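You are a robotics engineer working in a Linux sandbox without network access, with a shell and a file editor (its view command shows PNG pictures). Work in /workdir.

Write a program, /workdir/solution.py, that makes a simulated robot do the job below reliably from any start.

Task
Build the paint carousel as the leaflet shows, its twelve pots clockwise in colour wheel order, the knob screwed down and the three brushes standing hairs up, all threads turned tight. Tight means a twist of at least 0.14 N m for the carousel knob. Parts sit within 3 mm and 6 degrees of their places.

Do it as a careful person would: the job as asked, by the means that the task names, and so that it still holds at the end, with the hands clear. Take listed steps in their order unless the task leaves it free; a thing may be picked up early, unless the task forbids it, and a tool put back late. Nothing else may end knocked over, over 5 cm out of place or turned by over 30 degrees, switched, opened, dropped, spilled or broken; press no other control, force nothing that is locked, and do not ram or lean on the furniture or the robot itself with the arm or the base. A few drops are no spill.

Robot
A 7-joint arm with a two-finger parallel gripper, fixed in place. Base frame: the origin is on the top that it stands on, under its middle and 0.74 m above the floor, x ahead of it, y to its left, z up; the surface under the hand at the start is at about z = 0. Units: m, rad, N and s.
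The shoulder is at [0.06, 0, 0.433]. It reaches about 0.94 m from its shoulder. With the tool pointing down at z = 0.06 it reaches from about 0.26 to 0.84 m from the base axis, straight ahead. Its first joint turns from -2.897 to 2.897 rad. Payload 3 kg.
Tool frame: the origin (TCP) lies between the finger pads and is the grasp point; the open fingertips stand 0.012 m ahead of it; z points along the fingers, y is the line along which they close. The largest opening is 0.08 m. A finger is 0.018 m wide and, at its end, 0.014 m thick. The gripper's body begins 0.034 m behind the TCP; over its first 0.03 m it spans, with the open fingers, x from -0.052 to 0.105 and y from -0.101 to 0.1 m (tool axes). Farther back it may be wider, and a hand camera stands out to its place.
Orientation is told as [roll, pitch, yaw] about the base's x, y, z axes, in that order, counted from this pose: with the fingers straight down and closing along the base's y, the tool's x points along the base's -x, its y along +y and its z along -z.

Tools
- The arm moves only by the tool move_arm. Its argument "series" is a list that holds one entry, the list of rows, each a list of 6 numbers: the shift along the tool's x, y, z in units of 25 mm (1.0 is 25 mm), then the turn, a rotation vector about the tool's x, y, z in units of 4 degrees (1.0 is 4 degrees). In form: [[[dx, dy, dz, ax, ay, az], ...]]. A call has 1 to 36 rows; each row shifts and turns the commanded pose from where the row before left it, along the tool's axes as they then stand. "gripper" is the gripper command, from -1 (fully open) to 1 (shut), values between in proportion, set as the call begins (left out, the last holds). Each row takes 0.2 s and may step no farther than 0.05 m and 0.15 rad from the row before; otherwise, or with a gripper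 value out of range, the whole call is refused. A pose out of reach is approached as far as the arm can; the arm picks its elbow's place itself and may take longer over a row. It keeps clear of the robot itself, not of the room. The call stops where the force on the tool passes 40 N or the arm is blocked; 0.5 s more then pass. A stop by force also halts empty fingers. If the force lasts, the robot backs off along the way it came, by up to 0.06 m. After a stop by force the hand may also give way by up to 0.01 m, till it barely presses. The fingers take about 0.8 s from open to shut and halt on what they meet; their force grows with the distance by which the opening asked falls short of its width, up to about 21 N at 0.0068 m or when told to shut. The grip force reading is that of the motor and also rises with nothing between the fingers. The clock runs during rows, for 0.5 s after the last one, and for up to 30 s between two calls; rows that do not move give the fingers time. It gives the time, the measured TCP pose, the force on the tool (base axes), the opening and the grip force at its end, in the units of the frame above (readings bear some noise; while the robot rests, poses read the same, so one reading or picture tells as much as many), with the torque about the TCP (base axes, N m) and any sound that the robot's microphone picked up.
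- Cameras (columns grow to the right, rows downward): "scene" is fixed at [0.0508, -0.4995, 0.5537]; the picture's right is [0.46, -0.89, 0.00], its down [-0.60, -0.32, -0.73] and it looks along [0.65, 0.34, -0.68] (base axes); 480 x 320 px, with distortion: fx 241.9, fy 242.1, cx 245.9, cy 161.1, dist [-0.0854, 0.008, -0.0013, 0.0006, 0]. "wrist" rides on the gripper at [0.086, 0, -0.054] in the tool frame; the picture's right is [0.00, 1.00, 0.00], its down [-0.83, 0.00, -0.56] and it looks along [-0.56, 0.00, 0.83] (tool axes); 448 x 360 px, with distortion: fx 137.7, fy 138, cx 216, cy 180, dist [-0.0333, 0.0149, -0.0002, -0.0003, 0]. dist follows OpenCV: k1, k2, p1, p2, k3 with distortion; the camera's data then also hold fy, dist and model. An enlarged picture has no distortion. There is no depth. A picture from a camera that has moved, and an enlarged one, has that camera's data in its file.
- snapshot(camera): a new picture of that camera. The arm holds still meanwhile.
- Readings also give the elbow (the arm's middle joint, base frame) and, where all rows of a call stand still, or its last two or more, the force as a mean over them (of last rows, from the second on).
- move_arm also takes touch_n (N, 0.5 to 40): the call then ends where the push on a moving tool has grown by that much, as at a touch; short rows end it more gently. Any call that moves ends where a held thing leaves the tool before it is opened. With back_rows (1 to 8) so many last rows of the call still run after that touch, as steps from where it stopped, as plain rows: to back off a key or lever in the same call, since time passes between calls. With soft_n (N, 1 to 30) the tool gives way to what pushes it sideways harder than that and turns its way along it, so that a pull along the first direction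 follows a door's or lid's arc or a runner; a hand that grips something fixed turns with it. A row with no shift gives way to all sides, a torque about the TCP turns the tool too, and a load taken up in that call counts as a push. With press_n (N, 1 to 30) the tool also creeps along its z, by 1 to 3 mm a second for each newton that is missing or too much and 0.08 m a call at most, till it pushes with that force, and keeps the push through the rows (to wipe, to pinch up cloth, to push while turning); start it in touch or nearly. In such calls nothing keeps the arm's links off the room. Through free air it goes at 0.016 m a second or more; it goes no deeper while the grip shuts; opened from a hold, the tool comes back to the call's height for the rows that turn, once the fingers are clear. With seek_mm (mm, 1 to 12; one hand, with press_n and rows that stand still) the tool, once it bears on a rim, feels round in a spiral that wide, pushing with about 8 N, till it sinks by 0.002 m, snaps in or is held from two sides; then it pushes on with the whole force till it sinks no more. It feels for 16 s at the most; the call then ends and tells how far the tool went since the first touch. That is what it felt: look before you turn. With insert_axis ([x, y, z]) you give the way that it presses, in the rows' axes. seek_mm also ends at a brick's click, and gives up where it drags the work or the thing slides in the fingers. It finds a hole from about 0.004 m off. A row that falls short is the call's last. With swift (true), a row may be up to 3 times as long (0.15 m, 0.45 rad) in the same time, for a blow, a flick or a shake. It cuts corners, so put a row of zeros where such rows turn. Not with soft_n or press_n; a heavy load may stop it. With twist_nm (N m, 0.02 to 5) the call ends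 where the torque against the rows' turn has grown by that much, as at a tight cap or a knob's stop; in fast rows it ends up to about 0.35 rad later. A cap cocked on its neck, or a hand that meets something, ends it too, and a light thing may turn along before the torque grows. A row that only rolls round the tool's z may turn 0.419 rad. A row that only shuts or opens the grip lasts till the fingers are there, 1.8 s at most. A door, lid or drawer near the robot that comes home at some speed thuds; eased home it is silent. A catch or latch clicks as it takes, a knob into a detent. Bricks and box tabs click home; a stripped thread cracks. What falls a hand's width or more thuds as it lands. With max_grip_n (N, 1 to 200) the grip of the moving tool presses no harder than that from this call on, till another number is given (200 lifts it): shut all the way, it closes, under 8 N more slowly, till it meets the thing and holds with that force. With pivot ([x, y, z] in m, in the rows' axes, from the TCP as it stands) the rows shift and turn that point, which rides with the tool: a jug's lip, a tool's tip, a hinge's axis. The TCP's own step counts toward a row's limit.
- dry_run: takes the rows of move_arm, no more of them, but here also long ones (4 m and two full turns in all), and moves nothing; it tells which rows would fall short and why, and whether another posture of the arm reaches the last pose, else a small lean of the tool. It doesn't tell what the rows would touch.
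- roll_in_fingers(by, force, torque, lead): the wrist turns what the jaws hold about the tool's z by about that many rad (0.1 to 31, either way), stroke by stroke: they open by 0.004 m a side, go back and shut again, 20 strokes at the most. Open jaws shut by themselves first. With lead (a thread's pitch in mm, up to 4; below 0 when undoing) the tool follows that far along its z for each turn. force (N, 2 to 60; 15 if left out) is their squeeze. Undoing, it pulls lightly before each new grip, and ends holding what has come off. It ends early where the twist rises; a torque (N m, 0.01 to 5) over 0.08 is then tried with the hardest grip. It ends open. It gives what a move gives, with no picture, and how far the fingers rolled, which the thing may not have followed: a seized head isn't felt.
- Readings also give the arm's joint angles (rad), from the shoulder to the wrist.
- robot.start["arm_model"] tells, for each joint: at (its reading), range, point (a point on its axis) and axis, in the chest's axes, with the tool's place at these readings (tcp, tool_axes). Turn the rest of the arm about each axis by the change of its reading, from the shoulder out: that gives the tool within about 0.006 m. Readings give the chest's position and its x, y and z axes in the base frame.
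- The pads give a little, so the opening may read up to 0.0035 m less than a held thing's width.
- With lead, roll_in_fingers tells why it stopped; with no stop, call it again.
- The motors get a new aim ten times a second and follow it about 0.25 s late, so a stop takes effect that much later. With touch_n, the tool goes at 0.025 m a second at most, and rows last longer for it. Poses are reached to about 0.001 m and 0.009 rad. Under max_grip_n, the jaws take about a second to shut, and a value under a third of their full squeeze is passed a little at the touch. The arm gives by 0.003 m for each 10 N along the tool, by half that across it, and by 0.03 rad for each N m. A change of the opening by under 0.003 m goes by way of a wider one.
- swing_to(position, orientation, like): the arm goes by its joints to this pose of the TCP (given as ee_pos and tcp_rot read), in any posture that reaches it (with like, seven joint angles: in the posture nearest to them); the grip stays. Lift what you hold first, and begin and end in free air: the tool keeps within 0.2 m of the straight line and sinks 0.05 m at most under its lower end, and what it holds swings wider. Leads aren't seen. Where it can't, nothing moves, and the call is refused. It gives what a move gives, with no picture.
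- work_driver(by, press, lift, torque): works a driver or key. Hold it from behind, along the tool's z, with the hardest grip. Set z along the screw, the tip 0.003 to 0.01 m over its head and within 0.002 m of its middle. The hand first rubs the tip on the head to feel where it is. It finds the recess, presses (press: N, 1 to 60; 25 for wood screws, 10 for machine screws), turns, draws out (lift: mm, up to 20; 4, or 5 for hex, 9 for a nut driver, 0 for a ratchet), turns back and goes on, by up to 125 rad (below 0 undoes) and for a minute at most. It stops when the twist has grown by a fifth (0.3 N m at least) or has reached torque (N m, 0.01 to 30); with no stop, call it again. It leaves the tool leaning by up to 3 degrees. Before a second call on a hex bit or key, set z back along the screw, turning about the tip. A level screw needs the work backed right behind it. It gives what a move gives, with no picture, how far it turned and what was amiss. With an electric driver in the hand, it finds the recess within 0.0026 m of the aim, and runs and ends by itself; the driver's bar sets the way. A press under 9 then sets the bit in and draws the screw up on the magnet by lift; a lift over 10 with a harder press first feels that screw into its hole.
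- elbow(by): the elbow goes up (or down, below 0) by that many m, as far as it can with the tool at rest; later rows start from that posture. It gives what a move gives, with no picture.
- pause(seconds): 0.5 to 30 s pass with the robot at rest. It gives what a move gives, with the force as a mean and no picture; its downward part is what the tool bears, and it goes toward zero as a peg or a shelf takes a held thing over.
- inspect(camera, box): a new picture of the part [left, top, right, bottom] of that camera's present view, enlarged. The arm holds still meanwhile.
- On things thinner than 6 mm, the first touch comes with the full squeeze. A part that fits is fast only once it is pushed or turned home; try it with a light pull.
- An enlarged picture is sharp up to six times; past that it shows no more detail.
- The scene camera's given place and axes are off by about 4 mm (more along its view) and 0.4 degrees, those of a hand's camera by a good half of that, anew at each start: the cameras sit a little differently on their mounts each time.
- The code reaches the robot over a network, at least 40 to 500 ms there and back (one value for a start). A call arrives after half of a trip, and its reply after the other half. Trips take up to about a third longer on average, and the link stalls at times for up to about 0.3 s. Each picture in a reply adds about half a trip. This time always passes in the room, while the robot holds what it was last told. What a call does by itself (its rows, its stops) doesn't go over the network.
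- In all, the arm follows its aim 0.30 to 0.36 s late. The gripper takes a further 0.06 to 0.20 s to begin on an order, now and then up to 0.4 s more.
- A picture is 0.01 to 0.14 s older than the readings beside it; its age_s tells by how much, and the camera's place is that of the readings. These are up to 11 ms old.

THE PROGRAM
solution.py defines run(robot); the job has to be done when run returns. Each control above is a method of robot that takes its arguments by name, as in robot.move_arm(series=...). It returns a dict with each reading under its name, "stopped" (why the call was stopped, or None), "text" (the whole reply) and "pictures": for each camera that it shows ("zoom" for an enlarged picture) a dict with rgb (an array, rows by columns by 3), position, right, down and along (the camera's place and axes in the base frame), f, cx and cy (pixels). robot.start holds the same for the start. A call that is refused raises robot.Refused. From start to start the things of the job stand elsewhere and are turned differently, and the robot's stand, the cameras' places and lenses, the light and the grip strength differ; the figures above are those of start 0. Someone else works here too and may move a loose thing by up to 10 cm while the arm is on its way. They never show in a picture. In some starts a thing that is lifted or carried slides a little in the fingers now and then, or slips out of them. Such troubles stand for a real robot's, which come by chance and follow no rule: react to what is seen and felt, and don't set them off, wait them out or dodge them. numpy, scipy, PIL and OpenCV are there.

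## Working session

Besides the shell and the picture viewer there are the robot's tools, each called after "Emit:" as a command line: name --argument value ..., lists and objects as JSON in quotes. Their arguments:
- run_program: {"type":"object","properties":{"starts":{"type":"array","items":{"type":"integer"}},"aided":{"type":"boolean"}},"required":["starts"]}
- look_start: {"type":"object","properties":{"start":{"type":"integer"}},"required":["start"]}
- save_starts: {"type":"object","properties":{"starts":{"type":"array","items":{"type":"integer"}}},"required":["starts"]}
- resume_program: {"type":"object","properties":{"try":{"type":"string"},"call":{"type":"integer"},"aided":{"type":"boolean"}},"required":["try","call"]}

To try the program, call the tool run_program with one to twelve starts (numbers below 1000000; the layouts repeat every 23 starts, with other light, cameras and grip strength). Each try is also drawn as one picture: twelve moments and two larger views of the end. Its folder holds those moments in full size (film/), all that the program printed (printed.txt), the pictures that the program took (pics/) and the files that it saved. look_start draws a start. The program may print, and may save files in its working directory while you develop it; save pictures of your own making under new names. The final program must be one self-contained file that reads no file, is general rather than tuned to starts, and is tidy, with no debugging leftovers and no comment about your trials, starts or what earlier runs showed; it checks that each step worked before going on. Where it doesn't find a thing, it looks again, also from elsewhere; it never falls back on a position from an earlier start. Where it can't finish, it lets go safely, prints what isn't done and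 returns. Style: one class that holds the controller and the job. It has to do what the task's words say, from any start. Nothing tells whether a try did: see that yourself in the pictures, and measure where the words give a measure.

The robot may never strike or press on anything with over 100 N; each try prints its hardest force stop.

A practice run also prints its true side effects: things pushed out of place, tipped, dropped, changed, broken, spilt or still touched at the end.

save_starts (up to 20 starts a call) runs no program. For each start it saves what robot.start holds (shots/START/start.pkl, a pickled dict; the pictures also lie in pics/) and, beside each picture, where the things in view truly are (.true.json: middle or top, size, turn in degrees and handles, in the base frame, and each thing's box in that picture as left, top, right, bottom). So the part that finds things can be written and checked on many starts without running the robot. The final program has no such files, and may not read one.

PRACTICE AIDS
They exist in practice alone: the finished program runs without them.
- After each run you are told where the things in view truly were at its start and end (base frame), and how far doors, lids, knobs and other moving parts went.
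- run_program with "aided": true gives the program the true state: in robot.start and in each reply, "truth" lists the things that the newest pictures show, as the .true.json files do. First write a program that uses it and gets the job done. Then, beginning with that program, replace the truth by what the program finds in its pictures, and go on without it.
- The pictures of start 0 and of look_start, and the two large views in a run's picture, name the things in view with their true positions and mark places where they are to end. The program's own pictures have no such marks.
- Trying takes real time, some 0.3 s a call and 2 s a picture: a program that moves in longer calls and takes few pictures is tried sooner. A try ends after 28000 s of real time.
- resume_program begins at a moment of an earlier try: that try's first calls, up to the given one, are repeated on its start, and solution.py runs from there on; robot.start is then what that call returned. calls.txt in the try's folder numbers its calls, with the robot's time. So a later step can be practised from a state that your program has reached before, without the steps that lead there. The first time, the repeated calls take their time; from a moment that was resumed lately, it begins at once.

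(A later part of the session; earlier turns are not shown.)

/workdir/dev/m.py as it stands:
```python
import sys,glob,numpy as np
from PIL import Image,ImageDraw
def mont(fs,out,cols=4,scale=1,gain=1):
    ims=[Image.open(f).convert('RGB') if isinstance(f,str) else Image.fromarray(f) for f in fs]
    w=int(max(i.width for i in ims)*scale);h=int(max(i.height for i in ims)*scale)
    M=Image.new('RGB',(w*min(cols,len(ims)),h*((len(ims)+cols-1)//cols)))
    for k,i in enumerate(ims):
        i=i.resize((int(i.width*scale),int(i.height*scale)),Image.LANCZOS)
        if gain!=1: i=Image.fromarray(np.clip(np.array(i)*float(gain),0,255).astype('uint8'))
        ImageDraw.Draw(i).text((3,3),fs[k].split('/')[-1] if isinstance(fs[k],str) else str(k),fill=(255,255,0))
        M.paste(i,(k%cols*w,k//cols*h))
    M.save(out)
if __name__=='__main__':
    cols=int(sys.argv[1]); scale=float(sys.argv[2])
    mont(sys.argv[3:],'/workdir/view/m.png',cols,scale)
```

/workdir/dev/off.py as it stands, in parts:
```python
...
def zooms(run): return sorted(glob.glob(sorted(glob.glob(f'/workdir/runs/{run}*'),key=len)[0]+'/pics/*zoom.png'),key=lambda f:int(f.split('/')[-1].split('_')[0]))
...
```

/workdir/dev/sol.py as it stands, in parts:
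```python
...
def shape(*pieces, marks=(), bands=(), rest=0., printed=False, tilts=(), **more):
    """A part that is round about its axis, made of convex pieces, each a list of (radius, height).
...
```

```bash
cd /workdir; cat dev/off.py | head -80; cat dev/build.sh; ls runs/051_start249/pics | head -200 | tr '\n' ' '
```

```text
import sys,glob,json,pickle,numpy as np,cv2
sys.path.insert(0,'/workdir/dev')
import sol
from sol import *
from m import mont
from types import SimpleNamespace as NS
np.set_printoptions(precision=4,suppress=True,linewidth=200)
def pic(f):
    j=json.load(open(f[:-4]+'.json')); j['rgb']=cv2.imread(f)[...,::-1].copy(); return j
def fresh(s):
    st=pickle.load(open(f'/workdir/shots/{s}/start.pkl','rb')); return sol.CarouselBuilder(NS(start=st))
def state(f):
    c=CarouselBuilder.__new__(CarouselBuilder); c.__dict__.update(pickle.load(open(f,'rb')))
    for p in c.parts.values(): p.shape=SHAPES[p.kind]
    return c
def zooms(run): return sorted(glob.glob(sorted(glob.glob(f'/workdir/runs/{run}*'),key=len)[0]+'/pics/*zoom.png'),key=lambda f:int(f.split('/')[-1].split('_')[0]))
import re
def shots(run):
    d=sorted(glob.glob(f'/workdir/runs/{run}*'),key=len)[0]
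    n=[int(m) for m in re.findall(r"#(\d+) inspect",open(d+"/log.txt",errors="ignore").read())]; z=zooms(run)
    return dict(zip(n,z[len(z)-len(n):] if len(z)==len(n)+1 else z))
def state_at(run,n):
    d=sorted(glob.glob(f'/workdir/runs/{run}*'),key=len)[0]
    return state([f for f in sorted(glob.glob(d+'/state_[0-9]*.pkl')) if int(f[-8:-4])<=n][-1])
#!/bin/sh
# usage: build.sh [final | dev [state.pkl]]
cd /workdir
cat src/*.py > dev/sol.py
case "$1" in
final) cp dev/sol.py solution.py;;
dev) python - "$2" <<'PY'
import sys,base64,zlib,re
t=open('/workdir/dev/tail.py').read()
if sys.argv[1]:
    n=int(re.search(r'state_(\d+)',sys.argv[1]).group(1))
    t=t.replace('#STATE_HERE','STATE=%r\nDEVOPT["call"]=%d'%(base64.b64encode(zlib.compress(open(sys.argv[1],'rb').read())),n))
open('/workdir/solution.py','w').write(open('/workdir/dev/sol.py').read()+t+open('/workdir/dev/opt.py').read())
PY
;;
esac
000_scene.json 000_scene.png 000_wrist.json 000_wrist.png 004_zoom.json 004_zoom.png 005_zoom.json 005_zoom.png 006_zoom.json 006_zoom.png 008_zoom.json 008_zoom.png 009_zoom.json 009_zoom.png 010_zoom.json 010_zoom.png 012_zoom.json 012_zoom.png 013_zoom.json 013_zoom.png 014_zoom.json 014_zoom.png 017_zoom.json 017_zoom.png 018_zoom.json 018_zoom.png 019_zoom.json 019_zoom.png 021_zoom.json 021_zoom.png 022_zoom.json 022_zoom.png 023_zoom.json 023_zoom.png 026_zoom.json 026_zoom.png 029_zoom.json 029_zoom.png 033_zoom.json 033_zoom.png 037_zoom.json 037_zoom.png 041_zoom.json 041_zoom.png 044_zoom.json 044_zoom.png 049_zoom.json 049_zoom.png 050_zoom.json 050_zoom.png 051_zoom.json 051_zoom.png 053_zoom.json 053_zoom.png 054_zoom.json 054_zoom.png 055_zoom.json 055_zoom.png 060_zoom.json 060_zoom.png 061_zoom.json 061_zoom.png 062_zoom.json 062_zoom.png 065_zoom.json 065_zoom.png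 066_zoom.json 066_zoom.png 067_zoom.json 067_zoom.png 070_zoom.json 070_zoom.png 071_zoom.json 071_zoom.png 072_zoom.json 072_zoom.png 077_zoom.json 077_zoom.png 082_zoom.json 082_zoom.png 087_zoom.json 087_zoom.png 092_zoom.json 092_zoom.png 098_zoom.json 098_zoom.png 099_zoom.json 099_zoom.png 1000_zoom.json 1000_zoom.png 1004_zoom.json 1004_zoom.png 1005_zoom.json 1005_zoom.png 1007_zoom.json 1007_zoom.png 100_zoom.json 100_zoom.png 1011_zoom.json 1011_zoom.png 1012_zoom.json 1012_zoom.png 1013_zoom.json 1013_zoom.png 1015_zoom.json 1015_zoom.png 1016_zoom.json 1016_zoom.png 1017_zoom.json 1017_zoom.png 1020_zoom.json 1020_zoom.png 1021_zoom.json 1021_zoom.png 1022_zoom.json 1022_zoom.png 1024_zoom.json 1024_zoom.png 1025_zoom.json 1025_zoom.png 1026_zoom.json 1026_zoom.png 1029_zoom.json 1029_zoom.png 102_zoom.json 102_zoom.png 1030_zoom.json 1030_zoom.png 1031_zoom.json 1031_zoom.png 1034_zoom.json 1034_zoom.png 1035_zoom.json 1035_zoom.png 1036_zoom.json 1036_zoom.png 103_zoom.json 103_zoom.png 1040_zoom.json 1040_zoom.png 1041_zoom.json 1041_zoom.png 1042_zoom.json 1042_zoom.png 1044_zoom.json 1044_zoom.png 1045_zoom.json 1045_zoom.png 1046_zoom.json 1046_zoom.png 1048_zoom.json 1048_zoom.png 1049_zoom.json 1049_zoom.png 104_zoom.json 104_zoom.png 1050_zoom.json 1050_zoom.png 1053_zoom.json 1053_zoom.png 1054_zoom.json 1054_zoom.png 1055_zoom.json 1055_zoom.png 1058_zoom.json 1058_zoom.png 1059_zoom.json 1059_zoom.png 1061_zoom.json 1061_zoom.png 1064_zoom.json 1064_zoom.png 1065_zoom.json 1065_zoom.png 1066_zoom.json 1066_zoom.png 1069_zoom.json 1069_zoom.png 1070_zoom.json 1070_zoom.png 1071_zoom.json 1071_zoom.png 1074_zoom.json 1074_zoom.png 1075_zoom.json 1075_zoom.png 1076_zoom.json 1076_zoom.png 1078_zoom.json 1078_zoom.png 1079_zoom.json 1079_zoom.png 1080_zoom.json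 1080_zoom.png 1083_zoom.json 1083_zoom.png 1084_zoom.json 1084_zoom.png 1085_zoom.json 1085_zoom.png 
```

```bash
cd /workdir/dev; cat m.py; python - <<'E'
from off import *
ims=[]
for s in [246,247,248,249,251,252,253,254,256,257,266]:
    z=zooms(f'051_start{s}')
    im=cv2.imread(z[-1]); im=cv2.resize(im,(480,int(480*im.shape[0]/im.shape[1])))
    can=np.zeros((420,480,3),np.uint8); can[:min(420,im.shape[0])]=im[:420]
    cv2.putText(can,str(s),(5,25),0,.9,(0,0,255),2); ims.append(can)
ims.append(np.zeros_like(ims[0]))
cv2.imwrite('/tmp/end051.png',np.vstack([np.hstack(ims[i:i+4]) for i in (0,4,8)]))
E
```

```text
import sys,glob,numpy as np
from PIL import Image,ImageDraw
def mont(fs,out,cols=4,scale=1,gain=1):
    ims=[Image.open(f).convert('RGB') if isinstance(f,str) else Image.fromarray(f) for f in fs]
    w=int(max(i.width for i in ims)*scale);h=int(max(i.height for i in ims)*scale)
    M=Image.new('RGB',(w*min(cols,len(ims)),h*((len(ims)+cols-1)//cols)))
    for k,i in enumerate(ims):
        i=i.resize((int(i.width*scale),int(i.height*scale)),Image.LANCZOS)
        if gain!=1: i=Image.fromarray(np.clip(np.array(i)*float(gain),0,255).astype('uint8'))
        ImageDraw.Draw(i).text((3,3),fs[k].split('/')[-1] if isinstance(fs[k],str) else str(k),fill=(255,255,0))
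        M.paste(i,(k%cols*w,k//cols*h))
    M.save(out)
if __name__=='__main__':
    cols=int(sys.argv[1]); scale=float(sys.argv[2])
    mont(sys.argv[3:],'/workdir/view/m.png',cols,scale)
```

View /tmp/end051.png

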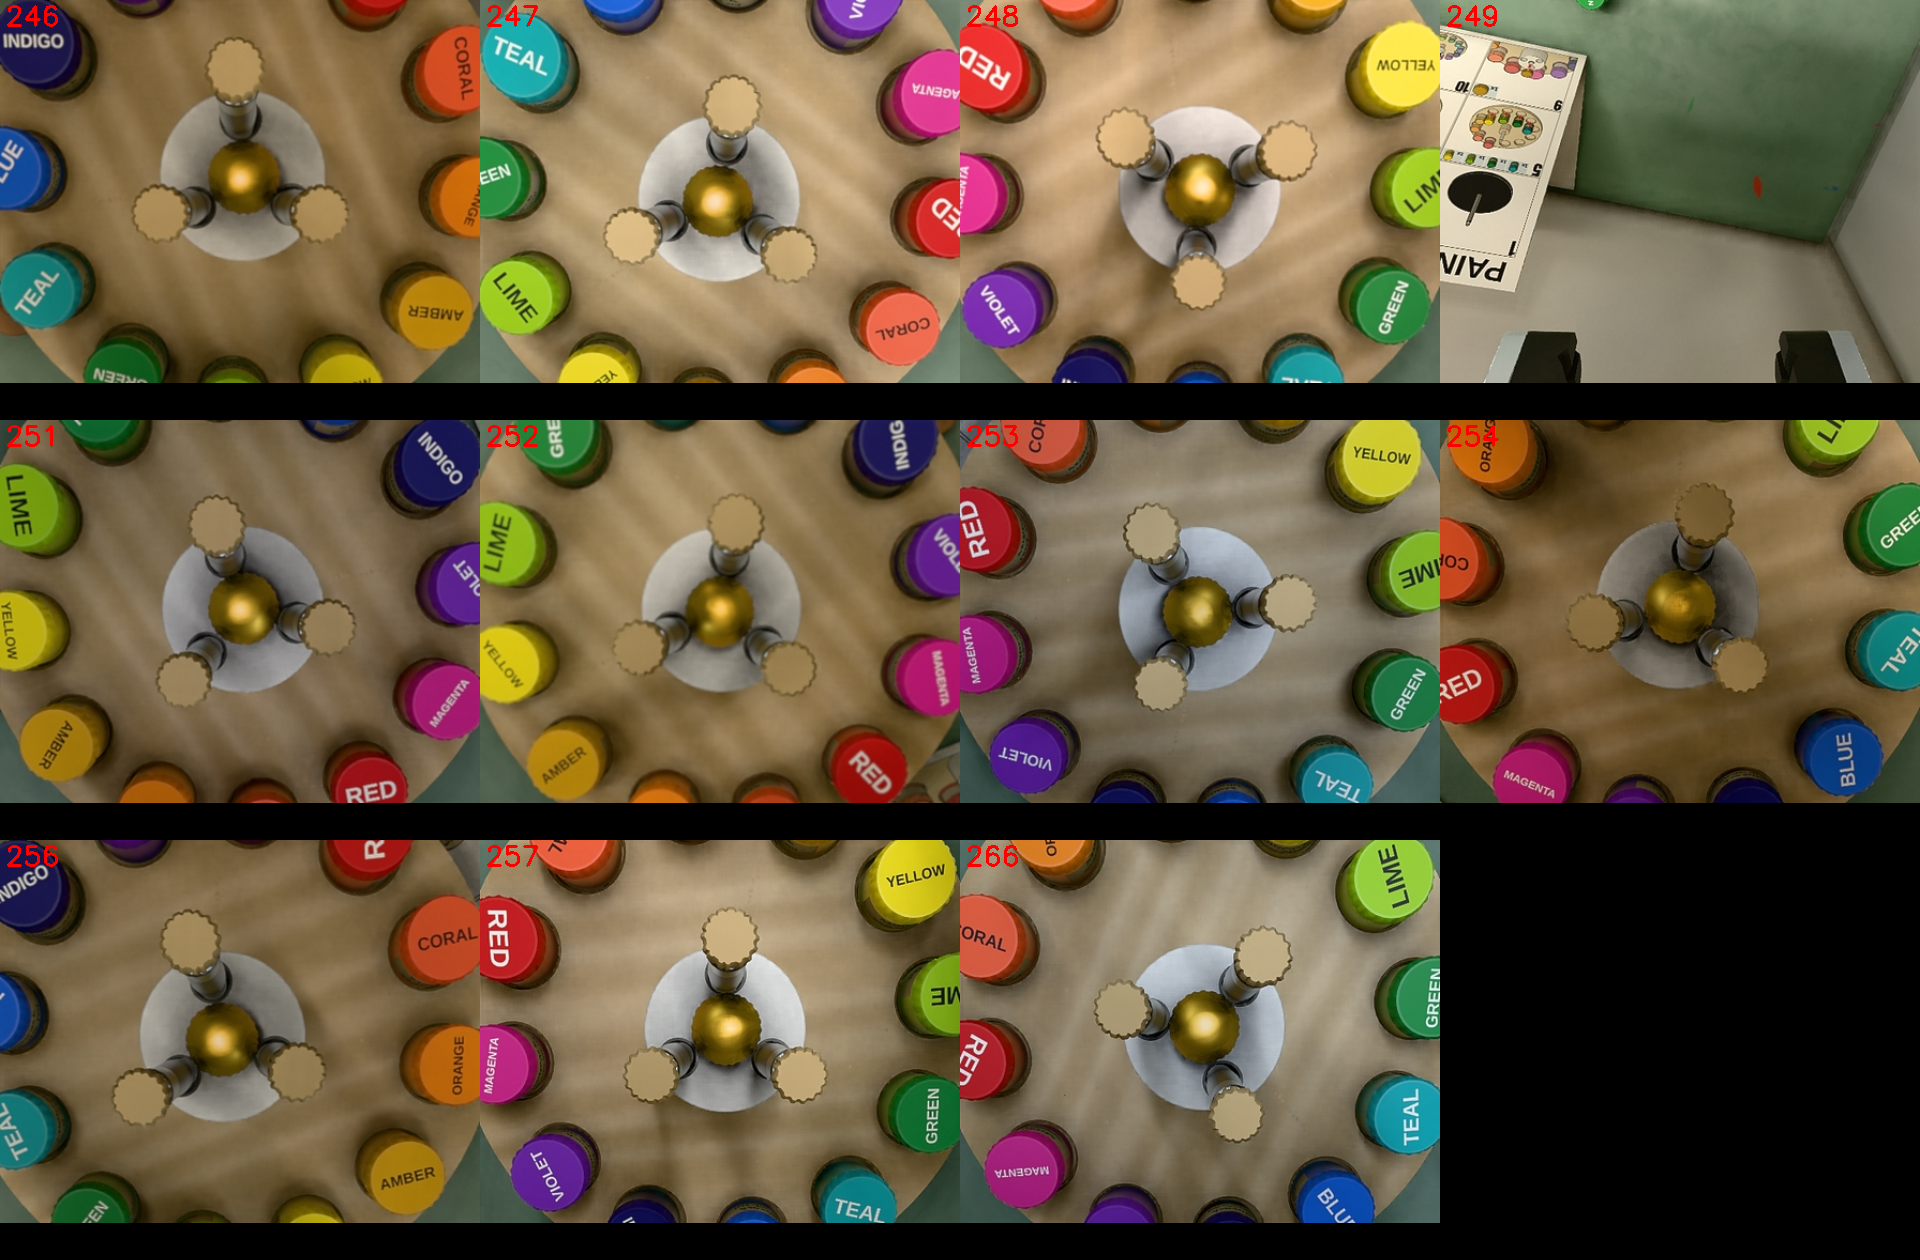

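```bash
cd /workdir; cat src/10_head.py src/25_class.py src/30_sight.py src/45_search.py
```

```text
"""Builds the paint carousel from its loose parts, as its leaflet shows.

The wrist camera maps the table and measures each part; a small planner picks
the hand's turn and lean for each grip so that hand and arm stay clear of
everything else.  A pose is [x, y, z, yaw, lean]: the jaws always close along a
level line, and a positive lean lifts the camera's side of the hand.
"""
from contextlib import suppress
from types import SimpleNamespace as Record

import cv2
import numpy as np
from scipy.optimize import least_squares, linear_sum_assignment
from scipy.spatial.transform import Rotation

# ---------------------------------------------------------------- the parts

# Colours are ranges of hue, saturation and value, with the table scaled to TABLE_RGB.
WHEEL = {"red": ((-2, 5), (.45, 1), (100, 300)), "coral": ((13, 19), (.45, 1), (115, 340)),
         "orange": ((30, 38), (.5, 1), (120, 340)), "amber": ((45, 53), (.55, 1), (115, 320)),
         "yellow": ((57, 71), (.5, 1), (125, 350)), "lime": ((79, 86), (.55, 1), (115, 320)),
         "green": ((131, 141), (.5, 1), (75, 210)), "teal": ((172, 181), (.5, 1), (85, 260)),
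         "blue": ((211, 219), (.5, 1), (110, 320)), "indigo": ((226, 243), (.28, 1), (45, 160)),
         "violet": ((263, 274), (.38, 1), (90, 270)), "magenta": ((321, 330), (.45, 1), (105, 300))}
TABLE_RGB = np.float32([85, 112, 90])

UPRIGHT = (0, .25, -.25, .45, -.45, .12, -.12, .35, -.35, .58, .72, -.55, .85, 1.0)
LEANING = (.72, .85, .45, .25, 0, -.25, -.45)
LYING = np.pi / 2


def shape(*pieces, marks=(), bands=(), rest=0., printed=False, tilts=(), **more):
    """A part that is round about its axis, made of convex pieces, each a list of (radius, height).

    marks, bands: circles that show on its end faces and round its side; rest: its underside's height
    in store; printed: its top bears letters or holes; tilts: at which it can come to rest after a fall;
    face: (radius, height) of the disc seen from above; grip: (radius, height) where the jaws take hold;
    free: the lift that takes it off what it stands on; leans: the hand's, best first.
    """
    solids = [(max(piece)[0], piece[0][1], piece[-1][1]) for piece in pieces]
    return Record(pieces=pieces, solids=solids, radius=max(solids)[0], height=solids[-1][2],
                  marks=marks, bands=bands, rest=rest, printed=printed, tilts=tilts, **more)


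SHAPES = {
    "foot": shape([(.075, 0), (.075, .014)], [(.045, .014), (.02, .022)], [(.005, .022), (.005, .147)],
                  marks=[(.003, .147), (.005, .134)], face=(.075, .012), colour=((175, 420), (0, .7), (0, 85))),
    "washer": shape([(.0258, 0), (.0258, .005)], marks=[(.0062, .005)], rest=.012,
                    face=(.026, .005), colour=((37, 54), (.4, 1), (90, 400)),
                    grip=(.026, .0065), free=.016, leans=LEANING),
    "turntable": shape([(.126, 0), (.126, .013)], [(.018, .013), (.018, .048)],
                       marks=[(.018, .048), (.0057, .048)],
                       face=(.126, .013), colour=((30, 56), (.25, .65), (85, 400)),
                       grip=(.018, .036), free=.006, leans=LEANING),
    "pot": shape([(.0138, 0), (.0164, .0023), (.0166, .0345)], [(.0171, .0345), (.0171, .0439), (.0161, .046)],
                 printed=True, tilts=[LYING], face=(.017, .046), colour=None,
                 grip=(.017, .038), free=.008, leans=UPRIGHT),
    "sleeve": shape([(.0119, 0), (.0119, .0195), (.0115, .02)], tilts=[LYING],
                    face=(.012, .02), colour=((0, 360), (0, .6), (0, 60)),
                    grip=(.012, .016), free=.008, leans=LEANING),
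    "block": shape([(.02887, 0), (.02887, .04)], printed=True, tilts=[LYING],
                   face=(.029, .04), colour=((0, 360), (0, .2), (140, 400)),
                   grip=(.029, .03), free=.008, leans=LEANING),
    "knob": shape([(.0072, 0), (.0072, .0044)],
                  [(.0119, .0044), (.0119, .015), (.0096, .0179), (.0047, .0202)], marks=[(.0072, 0)],
                  tilts=[.68, LYING, np.pi], face=(.012, .015), colour=((38, 58), (.55, 1), (60, 400)),
                  grip=(.012, .0155), free=.008, leans=UPRIGHT),
    "brush": shape([(.0025, 0), (.0042, .0025), (.0048, .006), (.0053, .065), (.005, .1038)],
                   [(.0052, .1038), (.0052, .131)], [(.0051, .131), (.0063, .147), (.0055, .1495), (.004, .15)],
                   bands=[(.0052, .1038), (.0052, .131)], rest=.005, tilts=[LYING, 1.4, 1.25, 1.1],
                   face=(.006, .15), colour=((28, 55), (.2, .65), (85, 400)),
                   grip=(.0052, .121), free=.04, leans=(-.72, -.55, -.85, -.45, -.35, -.25, 0, .25, .45, -1.0)),
}
HANDLE = Record(length=.1038, colour=((190, 220), (.5, 1), (25, 200)))
RACK = Record(half=(.072, .026), top=.035, pitch=.048, colour=((8, 40), (.35, 1), (25, 135)))
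PEG = Record(radius=.016, top=.019, face=(.016, .012))
LEAFLET = Record(width=.424, run=.15, top=.268, depth=.19, thick=.006, prop=.12)
POST = Record(top=.147, shoulder=.134, lead_mm=1.25, tight=.14)
POCKETS = Record(ring=.1, radius=.0174, rim=.04, floor=.031)
BRUSH_HOLES = Record(ring=.0195, radius=.0068, rim=.135, floor=.1, pivot=.02)
# Height of each part's underside on the finished post.
SEATS = {"washer": .022, "turntable": .027, "sleeve": .075, "block": .095, "knob": .136}

# ---------------------------------------------------------------- the robot

TOOL_DOWN = np.diag([-1., 1., -1.])
CAMERA = np.array([.086, 0, -.054])
CAMERA_AXES = np.array([[0, 1, 0], [-.8267, 0, -.5625], [-.5625, 0, .8267]])
WAIST = np.array([.06, 0.])
STAND = Record(low=(-.195, -.128, .072), high=(.147, .217, .101))
STAND_COLUMNS = [(.06, 0, .09, .1, .55), (-.02, 0, .1, .1, .2), (-.16, .17, .04, .1, 1.2),
                 (0, .03, .11, 0, .1)]
# Balls that cover the forearm: back from the wrist, aside along its axis, radius.
FOREARM = [(0, -.015, .052), (0, .03, .054), (0, .08, .054), (.06, .09, .04), (.11, .08, .038),
           (.16, .05, .05), (.21, .01, .062), (.29, 0, .07)]
JAW_SPAN = .08
MIN_GAP = .003
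MAX_TRIES = 12


class CarouselBuilder:
    """The controller and the job.  A step that fails raises RuntimeError."""

    def __init__(self, robot):
        self.robot = robot
        self.model = {key: np.array(value, float) for key, value in robot.start["arm_model"].items()}
        self.chest = np.array(robot.start["chest position"])
        self.optics = {key: robot.start["pictures"]["wrist"][key] for key in ("f", "cx", "cy")}
        self.lens = np.zeros(6)
        self.tint = self.leaflet = self.rack = self.held = self.hold = self.pockets = self.holes = None
        self.walls, self.reserved, self.way_back, self.twist = [], [], [], 0.
        self.gain = np.ones(3, np.float32)
        self.parts = {}
        for name in ("foot", "washer", "turntable", *WHEEL, "sleeve", "block", "knob",
                     "brush 1", "brush 2", "brush 3"):
            kind = "pot" if name in WHEEL else name.split()[0]
            form = SHAPES[kind]
            self.parts[name] = Record(name=name, kind=kind, shape=form, colour=WHEEL.get(name, form.colour),
                                      state="lost", xy=None, z=form.rest, tilt=0., facing=0., home=None,
                                      sought=False, tries=0)
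        self.foot = self.parts["foot"]
        self.pots = [self.parts[name] for name in WHEEL]
        self.brushes = [part for part in self.parts.values() if part.kind == "brush"]
        self.read(robot.start)

    def standing(self):
        """The parts that stand about on the table, the foot and the brushes apart."""
        return [part for part in self.parts.values()
                if part.state == "loose" and not part.tilt and part.kind not in ("foot", "brush")]

    # ------------------------------------------------------------ seeing

    def make_view(self, picture):
        """A picture with its colours set by the table's, and what the hand hides in it."""
        rgb = picture["rgb"].astype(np.float32) + 1
        self.balance(rgb)
        axes = np.array([picture["right"], picture["down"], picture["along"]])
        view = Record(rgb=cv2.GaussianBlur(rgb * self.gain, (0, 0), .8), f=picture["f"],
                      centre=np.array([picture["cx"], picture["cy"]]),
                      position=np.array(picture["position"]),
                      axes=Rotation.from_matrix(axes).as_matrix(), range=np.inf)
        view.clear = np.zeros(rgb.shape[:2], np.uint8)
        view.clear[2:-2, 2:-2] = 1
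        view.clear[np.arange(len(rgb)) > view.centre[1] + .72 * view.f] = 0
        tool = view.axes.T @ CAMERA_AXES
        fingers = (finger_points(self.opening) - CAMERA) @ tool.T + view.position
        for finger in np.split(fingers, 2):
            self.hide(view, finger, .0015 if self.lens.any() else .007)
        return view

    def balance(self, rgb):
        """Follows the camera's exposure and cast by the colour of the green table."""
        pixels = rgb[::4, ::4].reshape(-1, 3)
        pixels = pixels[(pixels[:, 1] > 25) & (pixels.max(1) < 250)]
        tint = np.log(pixels[:, [0, 2]] / pixels[:, 1:2])
        if self.tint is None:
            green = tint[(tint[:, 0] < -.08) & (tint[:, 1] < 0) & (tint[:, 0] > -.7)]
            self.tint = np.median(green, 0)
        guess = self.tint
        for _ in range(3):
            table = np.linalg.norm(tint - guess, axis=1) < .1
            if table.sum() < rgb.size / 48 * .04:
                return
            guess = np.median(tint[table], 0)
        if np.linalg.norm(guess - self.tint) < .15:
            self.gain = TABLE_RGB / np.median(pixels[table], 0)

    def hide(self, view, points, margin=0.):
        """Marks the outline of these points as hidden in a view, unless they lie beyond its range."""
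        eye, axes = self.eye(view)
        depth = (points - eye) @ axes[2]
        if depth.min() > .005 and np.linalg.norm(points - eye, axis=1).min() < view.range:
            hull = cv2.convexHull(np.int32(np.clip(self.project(view, points), -5000, 5000)))
            cv2.fillConvexPoly(view.clear, hull, 0)
            cv2.polylines(view.clear, [hull], True, 0, 1 + int(2 * margin * view.f / depth.mean()))

    def eye(self, view, lens=None):
        """A view's true place and axes, given the camera's offset on its mount."""
        lens = self.lens if lens is None else lens
        return (view.position + lens[:3] @ view.axes,
                Rotation.from_rotvec(lens[3:]).as_matrix() @ view.axes)

    def project(self, view, points, lens=None):
        eye, axes = self.eye(view, lens)
        local = (points - eye) @ axes.T
        return local[..., :2] / np.maximum(local[..., 2:], 1e-3) * view.f + view.centre

    def chart(self, views, height, low, high, cell):
        """The views laid together on a level plane, as hue, saturation and value."""
        size = tuple(int(n) for n in np.ceil((np.asarray(high) - low) / cell))
        x, y = np.meshgrid(*[np.float32(low[k] + cell * np.arange(size[k])) for k in (0, 1)])
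        total, weights = np.zeros(x.shape + (3,), np.float32), np.zeros_like(x)
        for view in views:
            eye, axes = self.eye(view)
            pinhole = np.array([[view.f, 0, view.centre[0]], [0, view.f, view.centre[1]], [0, 0, 1]])
            plane = axes @ np.c_[[cell, 0, 0], [0, cell, 0], np.r_[low, height] - eye]
            laid = cv2.warpPerspective(np.dstack([view.rgb, np.float32(view.clear)]), pinhole @ plane,
                                       size, flags=cv2.INTER_LINEAR | cv2.WARP_INVERSE_MAP)
            dx, dy, dz = x - eye[0], y - eye[1], height - eye[2]
            ahead = dx * axes[2, 0] + dy * axes[2, 1] + dz * axes[2, 2] > 0
            weight = np.float32((laid[..., 3] > .99) * ahead * (view.f / (dx**2 + dy**2 + dz**2))**2)
            total += laid[..., :3] * weight[..., None]
            weights += weight
        seen = weights > 0
        rgb = np.where(seen[..., None], total / np.maximum(weights, 1e-6)[..., None], TABLE_RGB)
        return Record(rgb=rgb, hsv=cv2.cvtColor(rgb, cv2.COLOR_RGB2HSV), seen=seen, xy=np.dstack([x, y]))

    def map_room(self, views):
        """Finds the table's edges and the leaflet; walls stand at the edges behind it and to its left."""
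        chart = self.chart(views, 0, (-.7, -1.2), (1.3, 1.2), .004)
        green = cv2.morphologyEx(np.uint8(is_table(chart.rgb) & chart.seen), cv2.MORPH_OPEN, np.ones((7, 7)))
        _, labels, stats, _ = cv2.connectedComponentsWithStats(green)
        points = chart.xy[labels == 1 + np.argmax(stats[1:, cv2.CC_STAT_AREA])]
        centre, size, angle = cv2.minAreaRect(points)
        self.table = box_planes(np.array(centre), np.radians(angle), np.array(size) / 2, 0, 0)[2:]
        self.bounds = points.min(0) - .02, points.max(0) + .02
        paper = colour_match(chart.hsv, ((0, 360), (0, .17), (125, 400))) * self.on_table(chart.xy, .02)
        paper = cv2.morphologyEx(np.uint8(paper > .5), cv2.MORPH_CLOSE, np.ones((5, 5)))
        paper = cv2.morphologyEx(paper, cv2.MORPH_OPEN, np.ones((3, 3)))
        _, labels, stats, _ = cv2.connectedComponentsWithStats(paper)
        sheet = chart.xy[labels == 1 + np.argmax(stats[1:, cv2.CC_STAT_AREA])]
        long_sides = self.table[int(size[0] > size[1])::2]
        rear = min(long_sides, key=lambda edge: edge[3] - edge[:2] @ sheet.mean(0))
        back, along = rear[:2], np.array([-rear[1], rear[0]])
        depth = sheet @ back
        front = np.percentile(depth, .5)
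        ends = np.percentile(sheet[depth < front + .03] @ along, [.5, 99.5])
        self.leaflet = Record(middle=back * front + along * ends.mean(), back=back, along=along,
                              half=(LEAFLET.width + abs(LEAFLET.width - np.ptp(ends))) / 2)
        side = max(self.table, key=lambda edge: edge[:2] @ along)
        self.walls = [edge + [0, 0, 0, .002] for edge in (rear, side)]

    def on_table(self, xy, margin=0.):
        return (xy @ self.table[:, :2].T - self.table[:, 3] < -margin).all(-1)

    def open_ground(self, xy):
        """Where on the table a loose thing can be."""
        offset = xy - self.leaflet.middle
        behind = ((offset @ self.leaflet.back > -.005)
                  & (np.abs(offset @ self.leaflet.along) < self.leaflet.half))
        under = ((xy > np.add(STAND.low[:2], .003)) & (xy < np.subtract(STAND.high[:2], .003))).all(-1)
        return self.on_table(xy, .005) & ~behind & ~under

    def find_rack(self, views):
        """Finds the brush rack, if all of it shows, and the brushes that stand in it."""
        cell = .003
        chart = self.chart(views, RACK.top, *self.bounds, cell)
        match, unseen = colour_match(chart.hsv, RACK.colour), np.float32(~chart.seen)
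        ground, best = self.open_ground(chart.xy), (0, None, None)
        if self.rack:
            ground &= np.linalg.norm(chart.xy - self.rack.xy, axis=-1) < .13
            if self.parts["turntable"].xy is not None:
                ground &= np.linalg.norm(chart.xy - self.parts["turntable"].xy, axis=-1) > .15
        grid = np.stack(np.meshgrid(*[np.arange(-32, 33) * cell] * 2), -1)
        for angle in np.radians(np.arange(0, 180, 4)):
            local = np.abs(grid @ np.c_[heading(angle), heading(angle + np.pi / 2)])
            inside = (local < [.066, .017]).all(-1)
            around = (local < [.088, .042]).all(-1) & (local > [.072, .027]).any(-1)
            response = cv2.filter2D(match, -1, np.float32(inside / inside.sum() - around / around.sum()))
            whole = cv2.filter2D(unseen, -1, np.float32(inside | around)) < .5
            _, score, _, (i, j) = cv2.minMaxLoc(response * ground * whole)
            if score > best[0]:
                best = score, chart.xy[j, i].astype(float), angle
        score, xy, angle = best
        if score < (.8 if self.rack else .55):
            return
        holes = np.outer([-1, 0, 1], RACK.pitch * heading(angle))
        upright = changed(self.brushes[0], z=SHAPES["brush"].rest, tilt=0.)
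        found = [self.sharpen(views, changed(upright, xy=xy + hole), .022) for hole in holes]
        shifts = [brush.xy - xy - hole for brush, hole in zip(found, holes) if brush]
        self.rack = Record(xy=xy + np.median(shifts or [0], 0), angle=angle)
        racked = [brush for brush in self.brushes if brush.state == "loose" and brush.z == upright.z]
        racked += [brush for brush in self.brushes if brush.state == "lost"]
        for brush, k in zip(racked, sorted(range(3), key=lambda k: found[k] is None)):
            brush.home = self.rack.xy + holes[k]
            if found[k]:
                self.adopt(brush, found[k])
            elif brush.state == "loose" or brush.xy is None:
                brush.state, brush.xy = "lost", brush.home

    def find_parts(self, views, parts, bounds=None, least=.25):
        """Shares the discs seen in these views out among standing parts: {name: xy} of those that show."""
        if not parts:
            return {}
        cell, charts, responses = .002, {}, []
        for part in parts:
            radius, height = part.shape.face
            height += part.z
            if height not in charts:
                charts[height] = self.chart(views, height, *(bounds or self.bounds), cell)
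            chart = charts[height]
            responses.append(disc_response(colour_match(chart.hsv, part.colour), radius, cell))
        ground = self.open_ground(chart.xy)
        if self.rack:
            rack = box_planes(self.rack.xy, self.rack.angle, RACK.half, 0, 0)[2:]
            ground &= (chart.xy @ rack[:, :2].T - rack[:, 3]).max(-1) > .004
        known = ("loose",) if parts[0].state == "mounted" else ("loose", "mounted")
        for other in self.parts.values():
            if other.state in known and all(other is not part for part in parts):
                ground &= np.linalg.norm(chart.xy - other.xy, axis=-1) > other.shape.face[0] + .005
        responses = np.array(responses) * ground
        spots = peaks(responses.max(0), len(parts) + 8, .034 / cell)
        spots = [(slice(max(j - 5, 0), j + 6), slice(max(i - 5, 0), i + 6)) for i, j in spots]
        scores = np.array([[response[spot].max() for spot in spots] for response in responses])
        found = {}
        for k, n in zip(*linear_sum_assignment(-scores)):
            if scores[k, n] > least:
                best = np.argmax(responses[k][spots[n]])
                found[parts[k].name] = chart.xy[spots[n]].reshape(-1, 2)[best].astype(float)
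        return found

    def blobs(self, views, part, height, bounds, cell=.002):
        """Middles and long directions of the patches that have a part's colour, the likeliest first."""
        chart, form = self.chart(views, height, *bounds, cell), part.shape
        colour = HANDLE.colour if part.kind == "brush" else part.colour
        mask = np.uint8((colour_match(chart.hsv, colour) > .5) & self.on_table(chart.xy))
        for operation, size in ((cv2.MORPH_CLOSE, .004), (cv2.MORPH_OPEN, .004),
                                (cv2.MORPH_CLOSE, min(form.height / 2, .024))):
            mask = cv2.morphologyEx(mask, operation, np.ones((int(size / cell) | 1,) * 2))
        count, labels = cv2.connectedComponents(mask)
        found = []
        for label in range(1, count):
            points = chart.xy[labels == label].astype(float)
            share = len(points) * cell**2 / (form.radius * max(1.4 * form.height, 3 * form.radius))
            if .2 < share < 6:
                middle, long_axis = points.mean(0), np.linalg.eigh(np.cov(points.T))[1][:, 1]
                cost = abs(np.log(share)) + (0 if part.xy is None else 3 * np.linalg.norm(middle - part.xy))
                found.append(Record(xy=middle, angle=np.arctan2(*long_axis[::-1]), cost=cost))
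        return sorted(found, key=lambda blob: blob.cost)

    # ------------------------------------------------------------ looking for parts

    def survey(self, radius=.35):
        """Sweeps the camera over the table from high up."""
        def station(side):
            return np.r_[WAIST + radius * heading(side), .5, side, .08]

        def reach(pose):
            if not self.walls:
                return self.follow(self.arc(self.pose, pose, .04))
            route = self.plan_travel(pose)
            with suppress(RuntimeError):
                if route:
                    self.travel(pose, route)
                    return True
            return False

        self.follow(self.within_reach(self.line(self.pose, np.r_[self.tcp[:2], .44, self.pose[3:]]))[0])
        views = []
        for direction in (-1, 1):
            side = 0 if direction < 0 else .45
            while abs(side) < 1.9:
                if not reach(station(side)):
                    break
                for box in ([0, 0, 448, 360], [122, 0, 310, 151], [142, 118, 290, 237]):
                    views.append(self.make_view(self.robot.inspect(camera="wrist", box=box)["pictures"]["zoom"]))
                green = is_table(views[-3].rgb[60:225])
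                if (green[:, 250:] if direction > 0 else green[:, :182]).mean() < .04:
                    break
                side += direction * .45
        return views

    def find_all(self, views):
        """Finds the rack and all parts as they stand before the work begins."""
        self.rack = None
        for part in self.parts.values():
            part.state, part.xy = "lost", None
        self.find_rack(views)
        parts = [part for part in self.parts.values() if part.kind != "brush"]
        for large in (True, False):
            group = [part for part in parts if (part.shape.radius > .027) == large]
            for name, xy in self.find_parts(views, group).items():
                guess = changed(self.parts[name], xy=xy)
                self.adopt(self.parts[name], name != "foot" and self.sharpen(views, guess) or guess)

    def get_bearings(self, attempt):
        """Maps the table, calibrates the camera, and maps it again with the calibrated camera."""
        views = self.survey((.35, .42)[attempt % 2])
        self.map_room(views)
        self.find_all(views)
        if "lost" in (self.foot.state, self.parts["block"].state) or not self.rack:
            raise RuntimeError("the foot, the brush block or the rack was not found")
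        self.calibrate(.4 / attempt)
        self.map_room(views)
        self.fit_leaflet(views)
        self.find_all(views)
        if self.foot.state == "loose":
            self.foot.state = "mounted"

    def sits(self, part, xy, z, tolerance=.0025):
        """Looks at a place from the side, if need be from two; True if the part stands there."""
        form, turn = part.shape, self.pose[3] - bearing(self.pose)
        tolerance = .012 if part.kind == "brush" else tolerance
        for turn in (None, turn + (1.5 if turn < .8 else -1.5)):
            if not self.try_look(xy, z + form.height + .15 + form.radius / 2, 0, .12, turn):
                continue
            view = self.snap(np.r_[xy, z + form.face[1]], form.radius + .025)
            found = self.locate([view], [changed(part, xy=xy, z=z, tilt=0.)], tolerance + .004, part.kind == "brush")
            if found and np.linalg.norm(found.xy - xy) < tolerance:
                return not self.is_overturned(view, found)
        return False

    def floors(self, part, xy):
        """The heights at which a part may rest at a place."""
        away = np.linalg.norm(xy - self.foot.xy)
        if self.parts["turntable"].state == "mounted" and away < SHAPES["turntable"].radius:
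            return [POCKETS.rim, POCKETS.floor]
        if away < self.foot.shape.radius:
            return [.012, .018]
        return [0.] if part.kind == "brush" else sorted({0., part.shape.rest})

    def examine(self, part, xy):
        """Looks at a patch of a part's colour from above and from the side; True if it is that part."""
        def guesses(tilt):
            count = 1 if tilt % np.pi == 0 else 2 if brush else 24
            shift = brush * (form.height - HANDLE.length) / 2 * np.sin(tilt)
            return [changed(part, xy=xy + shift * heading(facing), z=z, tilt=tilt, facing=facing)
                    for facing in blobs[0].angle + np.arange(count) * 2 * np.pi / count for z in floors]

        form, floors, brush, views = part.shape, self.floors(part, xy), part.kind == "brush", []
        level, size = floors[0] + min(form.radius, form.height / 2), max(form.radius, form.height * .6) + .025
        for back, lean in ((0, .35), (.11, 0)):
            self.look_down(xy, level + .12 + size, lean, back)
            views.append(self.snap(np.r_[xy, level], size))
            self.hide_others(views[-1], part)
            if not back:
                blobs = self.blobs(views, changed(part, xy=xy), level, (xy - size, xy + size), .001)
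                if not blobs:
                    return False
                xy = blobs[0].xy
        fits = [self.locate(views, guesses(tilt), .012, True) for tilt in [0.] * (not brush) + [*form.tilts]]
        found = max(filter(None, fits), key=lambda fit: fit.score, default=None)
        if not found or part.kind == "knob" and found.score < .5:
            return False
        self.adopt(part, found)
        if form.printed and part.tilt > 1:
            self.tell_ends(part)
        elif not part.tilt and self.is_overturned(views[0], part):
            part.tilt = np.pi
        return True

    def tell_ends(self, part):
        """Finds out which end of a lying part is its top, by a look at one end or else at the other."""
        ends = [changed(part), changed(part, tilt=np.pi - part.tilt, facing=part.facing + np.pi)]
        for guess, other in (ends, ends[::-1]):
            if self.try_look(part.xy, part.z + .17, 0, .11, .8 + wrap(guess.facing + np.pi - bearing(part.xy) - .8)):
                view = self.snap(np.r_[part.xy, part.z + part.shape.radius], part.shape.height + .01)
                return self.adopt(part, other if self.is_overturned(view, guess) else guess)

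    def is_overturned(self, view, part):
        """Whether the end taken for a part's top shows blank, though its top bears letters or holes."""
        (turn, shift), (radius, height) = part_frame(part), part.shape.face
        eye = (self.eye(view)[0] - shift) @ turn - [0, 0, height]
        if not part.shape.printed or eye[2] < .3 * np.linalg.norm(eye):
            return False
        face = np.vstack([circle([0, 0, height], radius * share, np.arange(60) * np.pi / 30)
                          for share in np.linspace(.35, .8, 8)]) @ turn.T + shift
        shades = cv2.remap(view.rgb.sum(2), np.float32(self.project(view, face))[None], None, cv2.INTER_LINEAR)
        return np.mean(np.abs(np.log(shades / np.median(shades))) > .2) < .03

    def find(self, part):
        """Looks for a lost part: where it may have settled, round its last place, then all over the table."""
        near = part.home if part.xy is None else part.xy
        for xy, z, state in self.berths(part) if near is not None else ():
            if np.linalg.norm(xy - near) < .03 and self.sits(part, xy, z):
                self.adopt(part, changed(part, xy=xy, z=z, tilt=0.))
                part.state = state
                return
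        for attempt in range(2 * (near is None), 4):
            if attempt >= 2:
                views = self.survey((.35, .45)[attempt - 2])
            elif self.try_look(near, .33, .35 * (1 - attempt), .12 * attempt, (None, 2.5)[attempt]):
                views = [self.snap(), self.snap(np.r_[near, 0], .17)]
            else:
                continue
            if part.kind == "brush" and (part.z == part.shape.rest or attempt == 3):
                self.find_rack(views)
                if part.state != "lost":
                    return
            for view in views:
                self.hide_others(view, part)
            for blob in self.blobs(views, part, min(part.shape.radius, .02), self.bounds)[:4]:
                with suppress(RuntimeError):
                    if self.examine(part, blob.xy):
                        return
        raise RuntimeError(f"the {part.name} is nowhere to be seen")

    def find_peg(self, washer):
        """Looks for the bare peg of a fallen washer, which may have knocked it aside."""
        home, peg = washer.home, Record(name="peg", state="loose", z=0., shape=PEG, colour=RACK.colour)
        self.look_down(home, .3)
        found = self.find_parts([self.snap(np.r_[home, 0], .13)], [peg], (home - .15, home + .15), .5)
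        if found or np.linalg.norm(washer.xy - home) < washer.shape.radius + PEG.radius - .002:
            washer.home = found.get("peg")

    def berths(self, part):
        """The holes and pegs that a part can drop into or onto: (xy, z, the state it then has)."""
        places = [] if part.home is None else [(part.home, part.shape.rest, "loose")]
        if part.kind == "brush" and self.holes is not None:
            places += [(xy, BRUSH_HOLES.floor, "mounted") for xy in self.holes]
        elif part.kind == "pot" and self.pockets is not None:
            places.append((self.pockets[list(WHEEL).index(part.name)], POCKETS.floor, "mounted"))
        elif part.kind in SEATS and part.kind != "knob":
            places.append((self.foot.xy, SEATS[part.kind], "mounted"))
        return places
```

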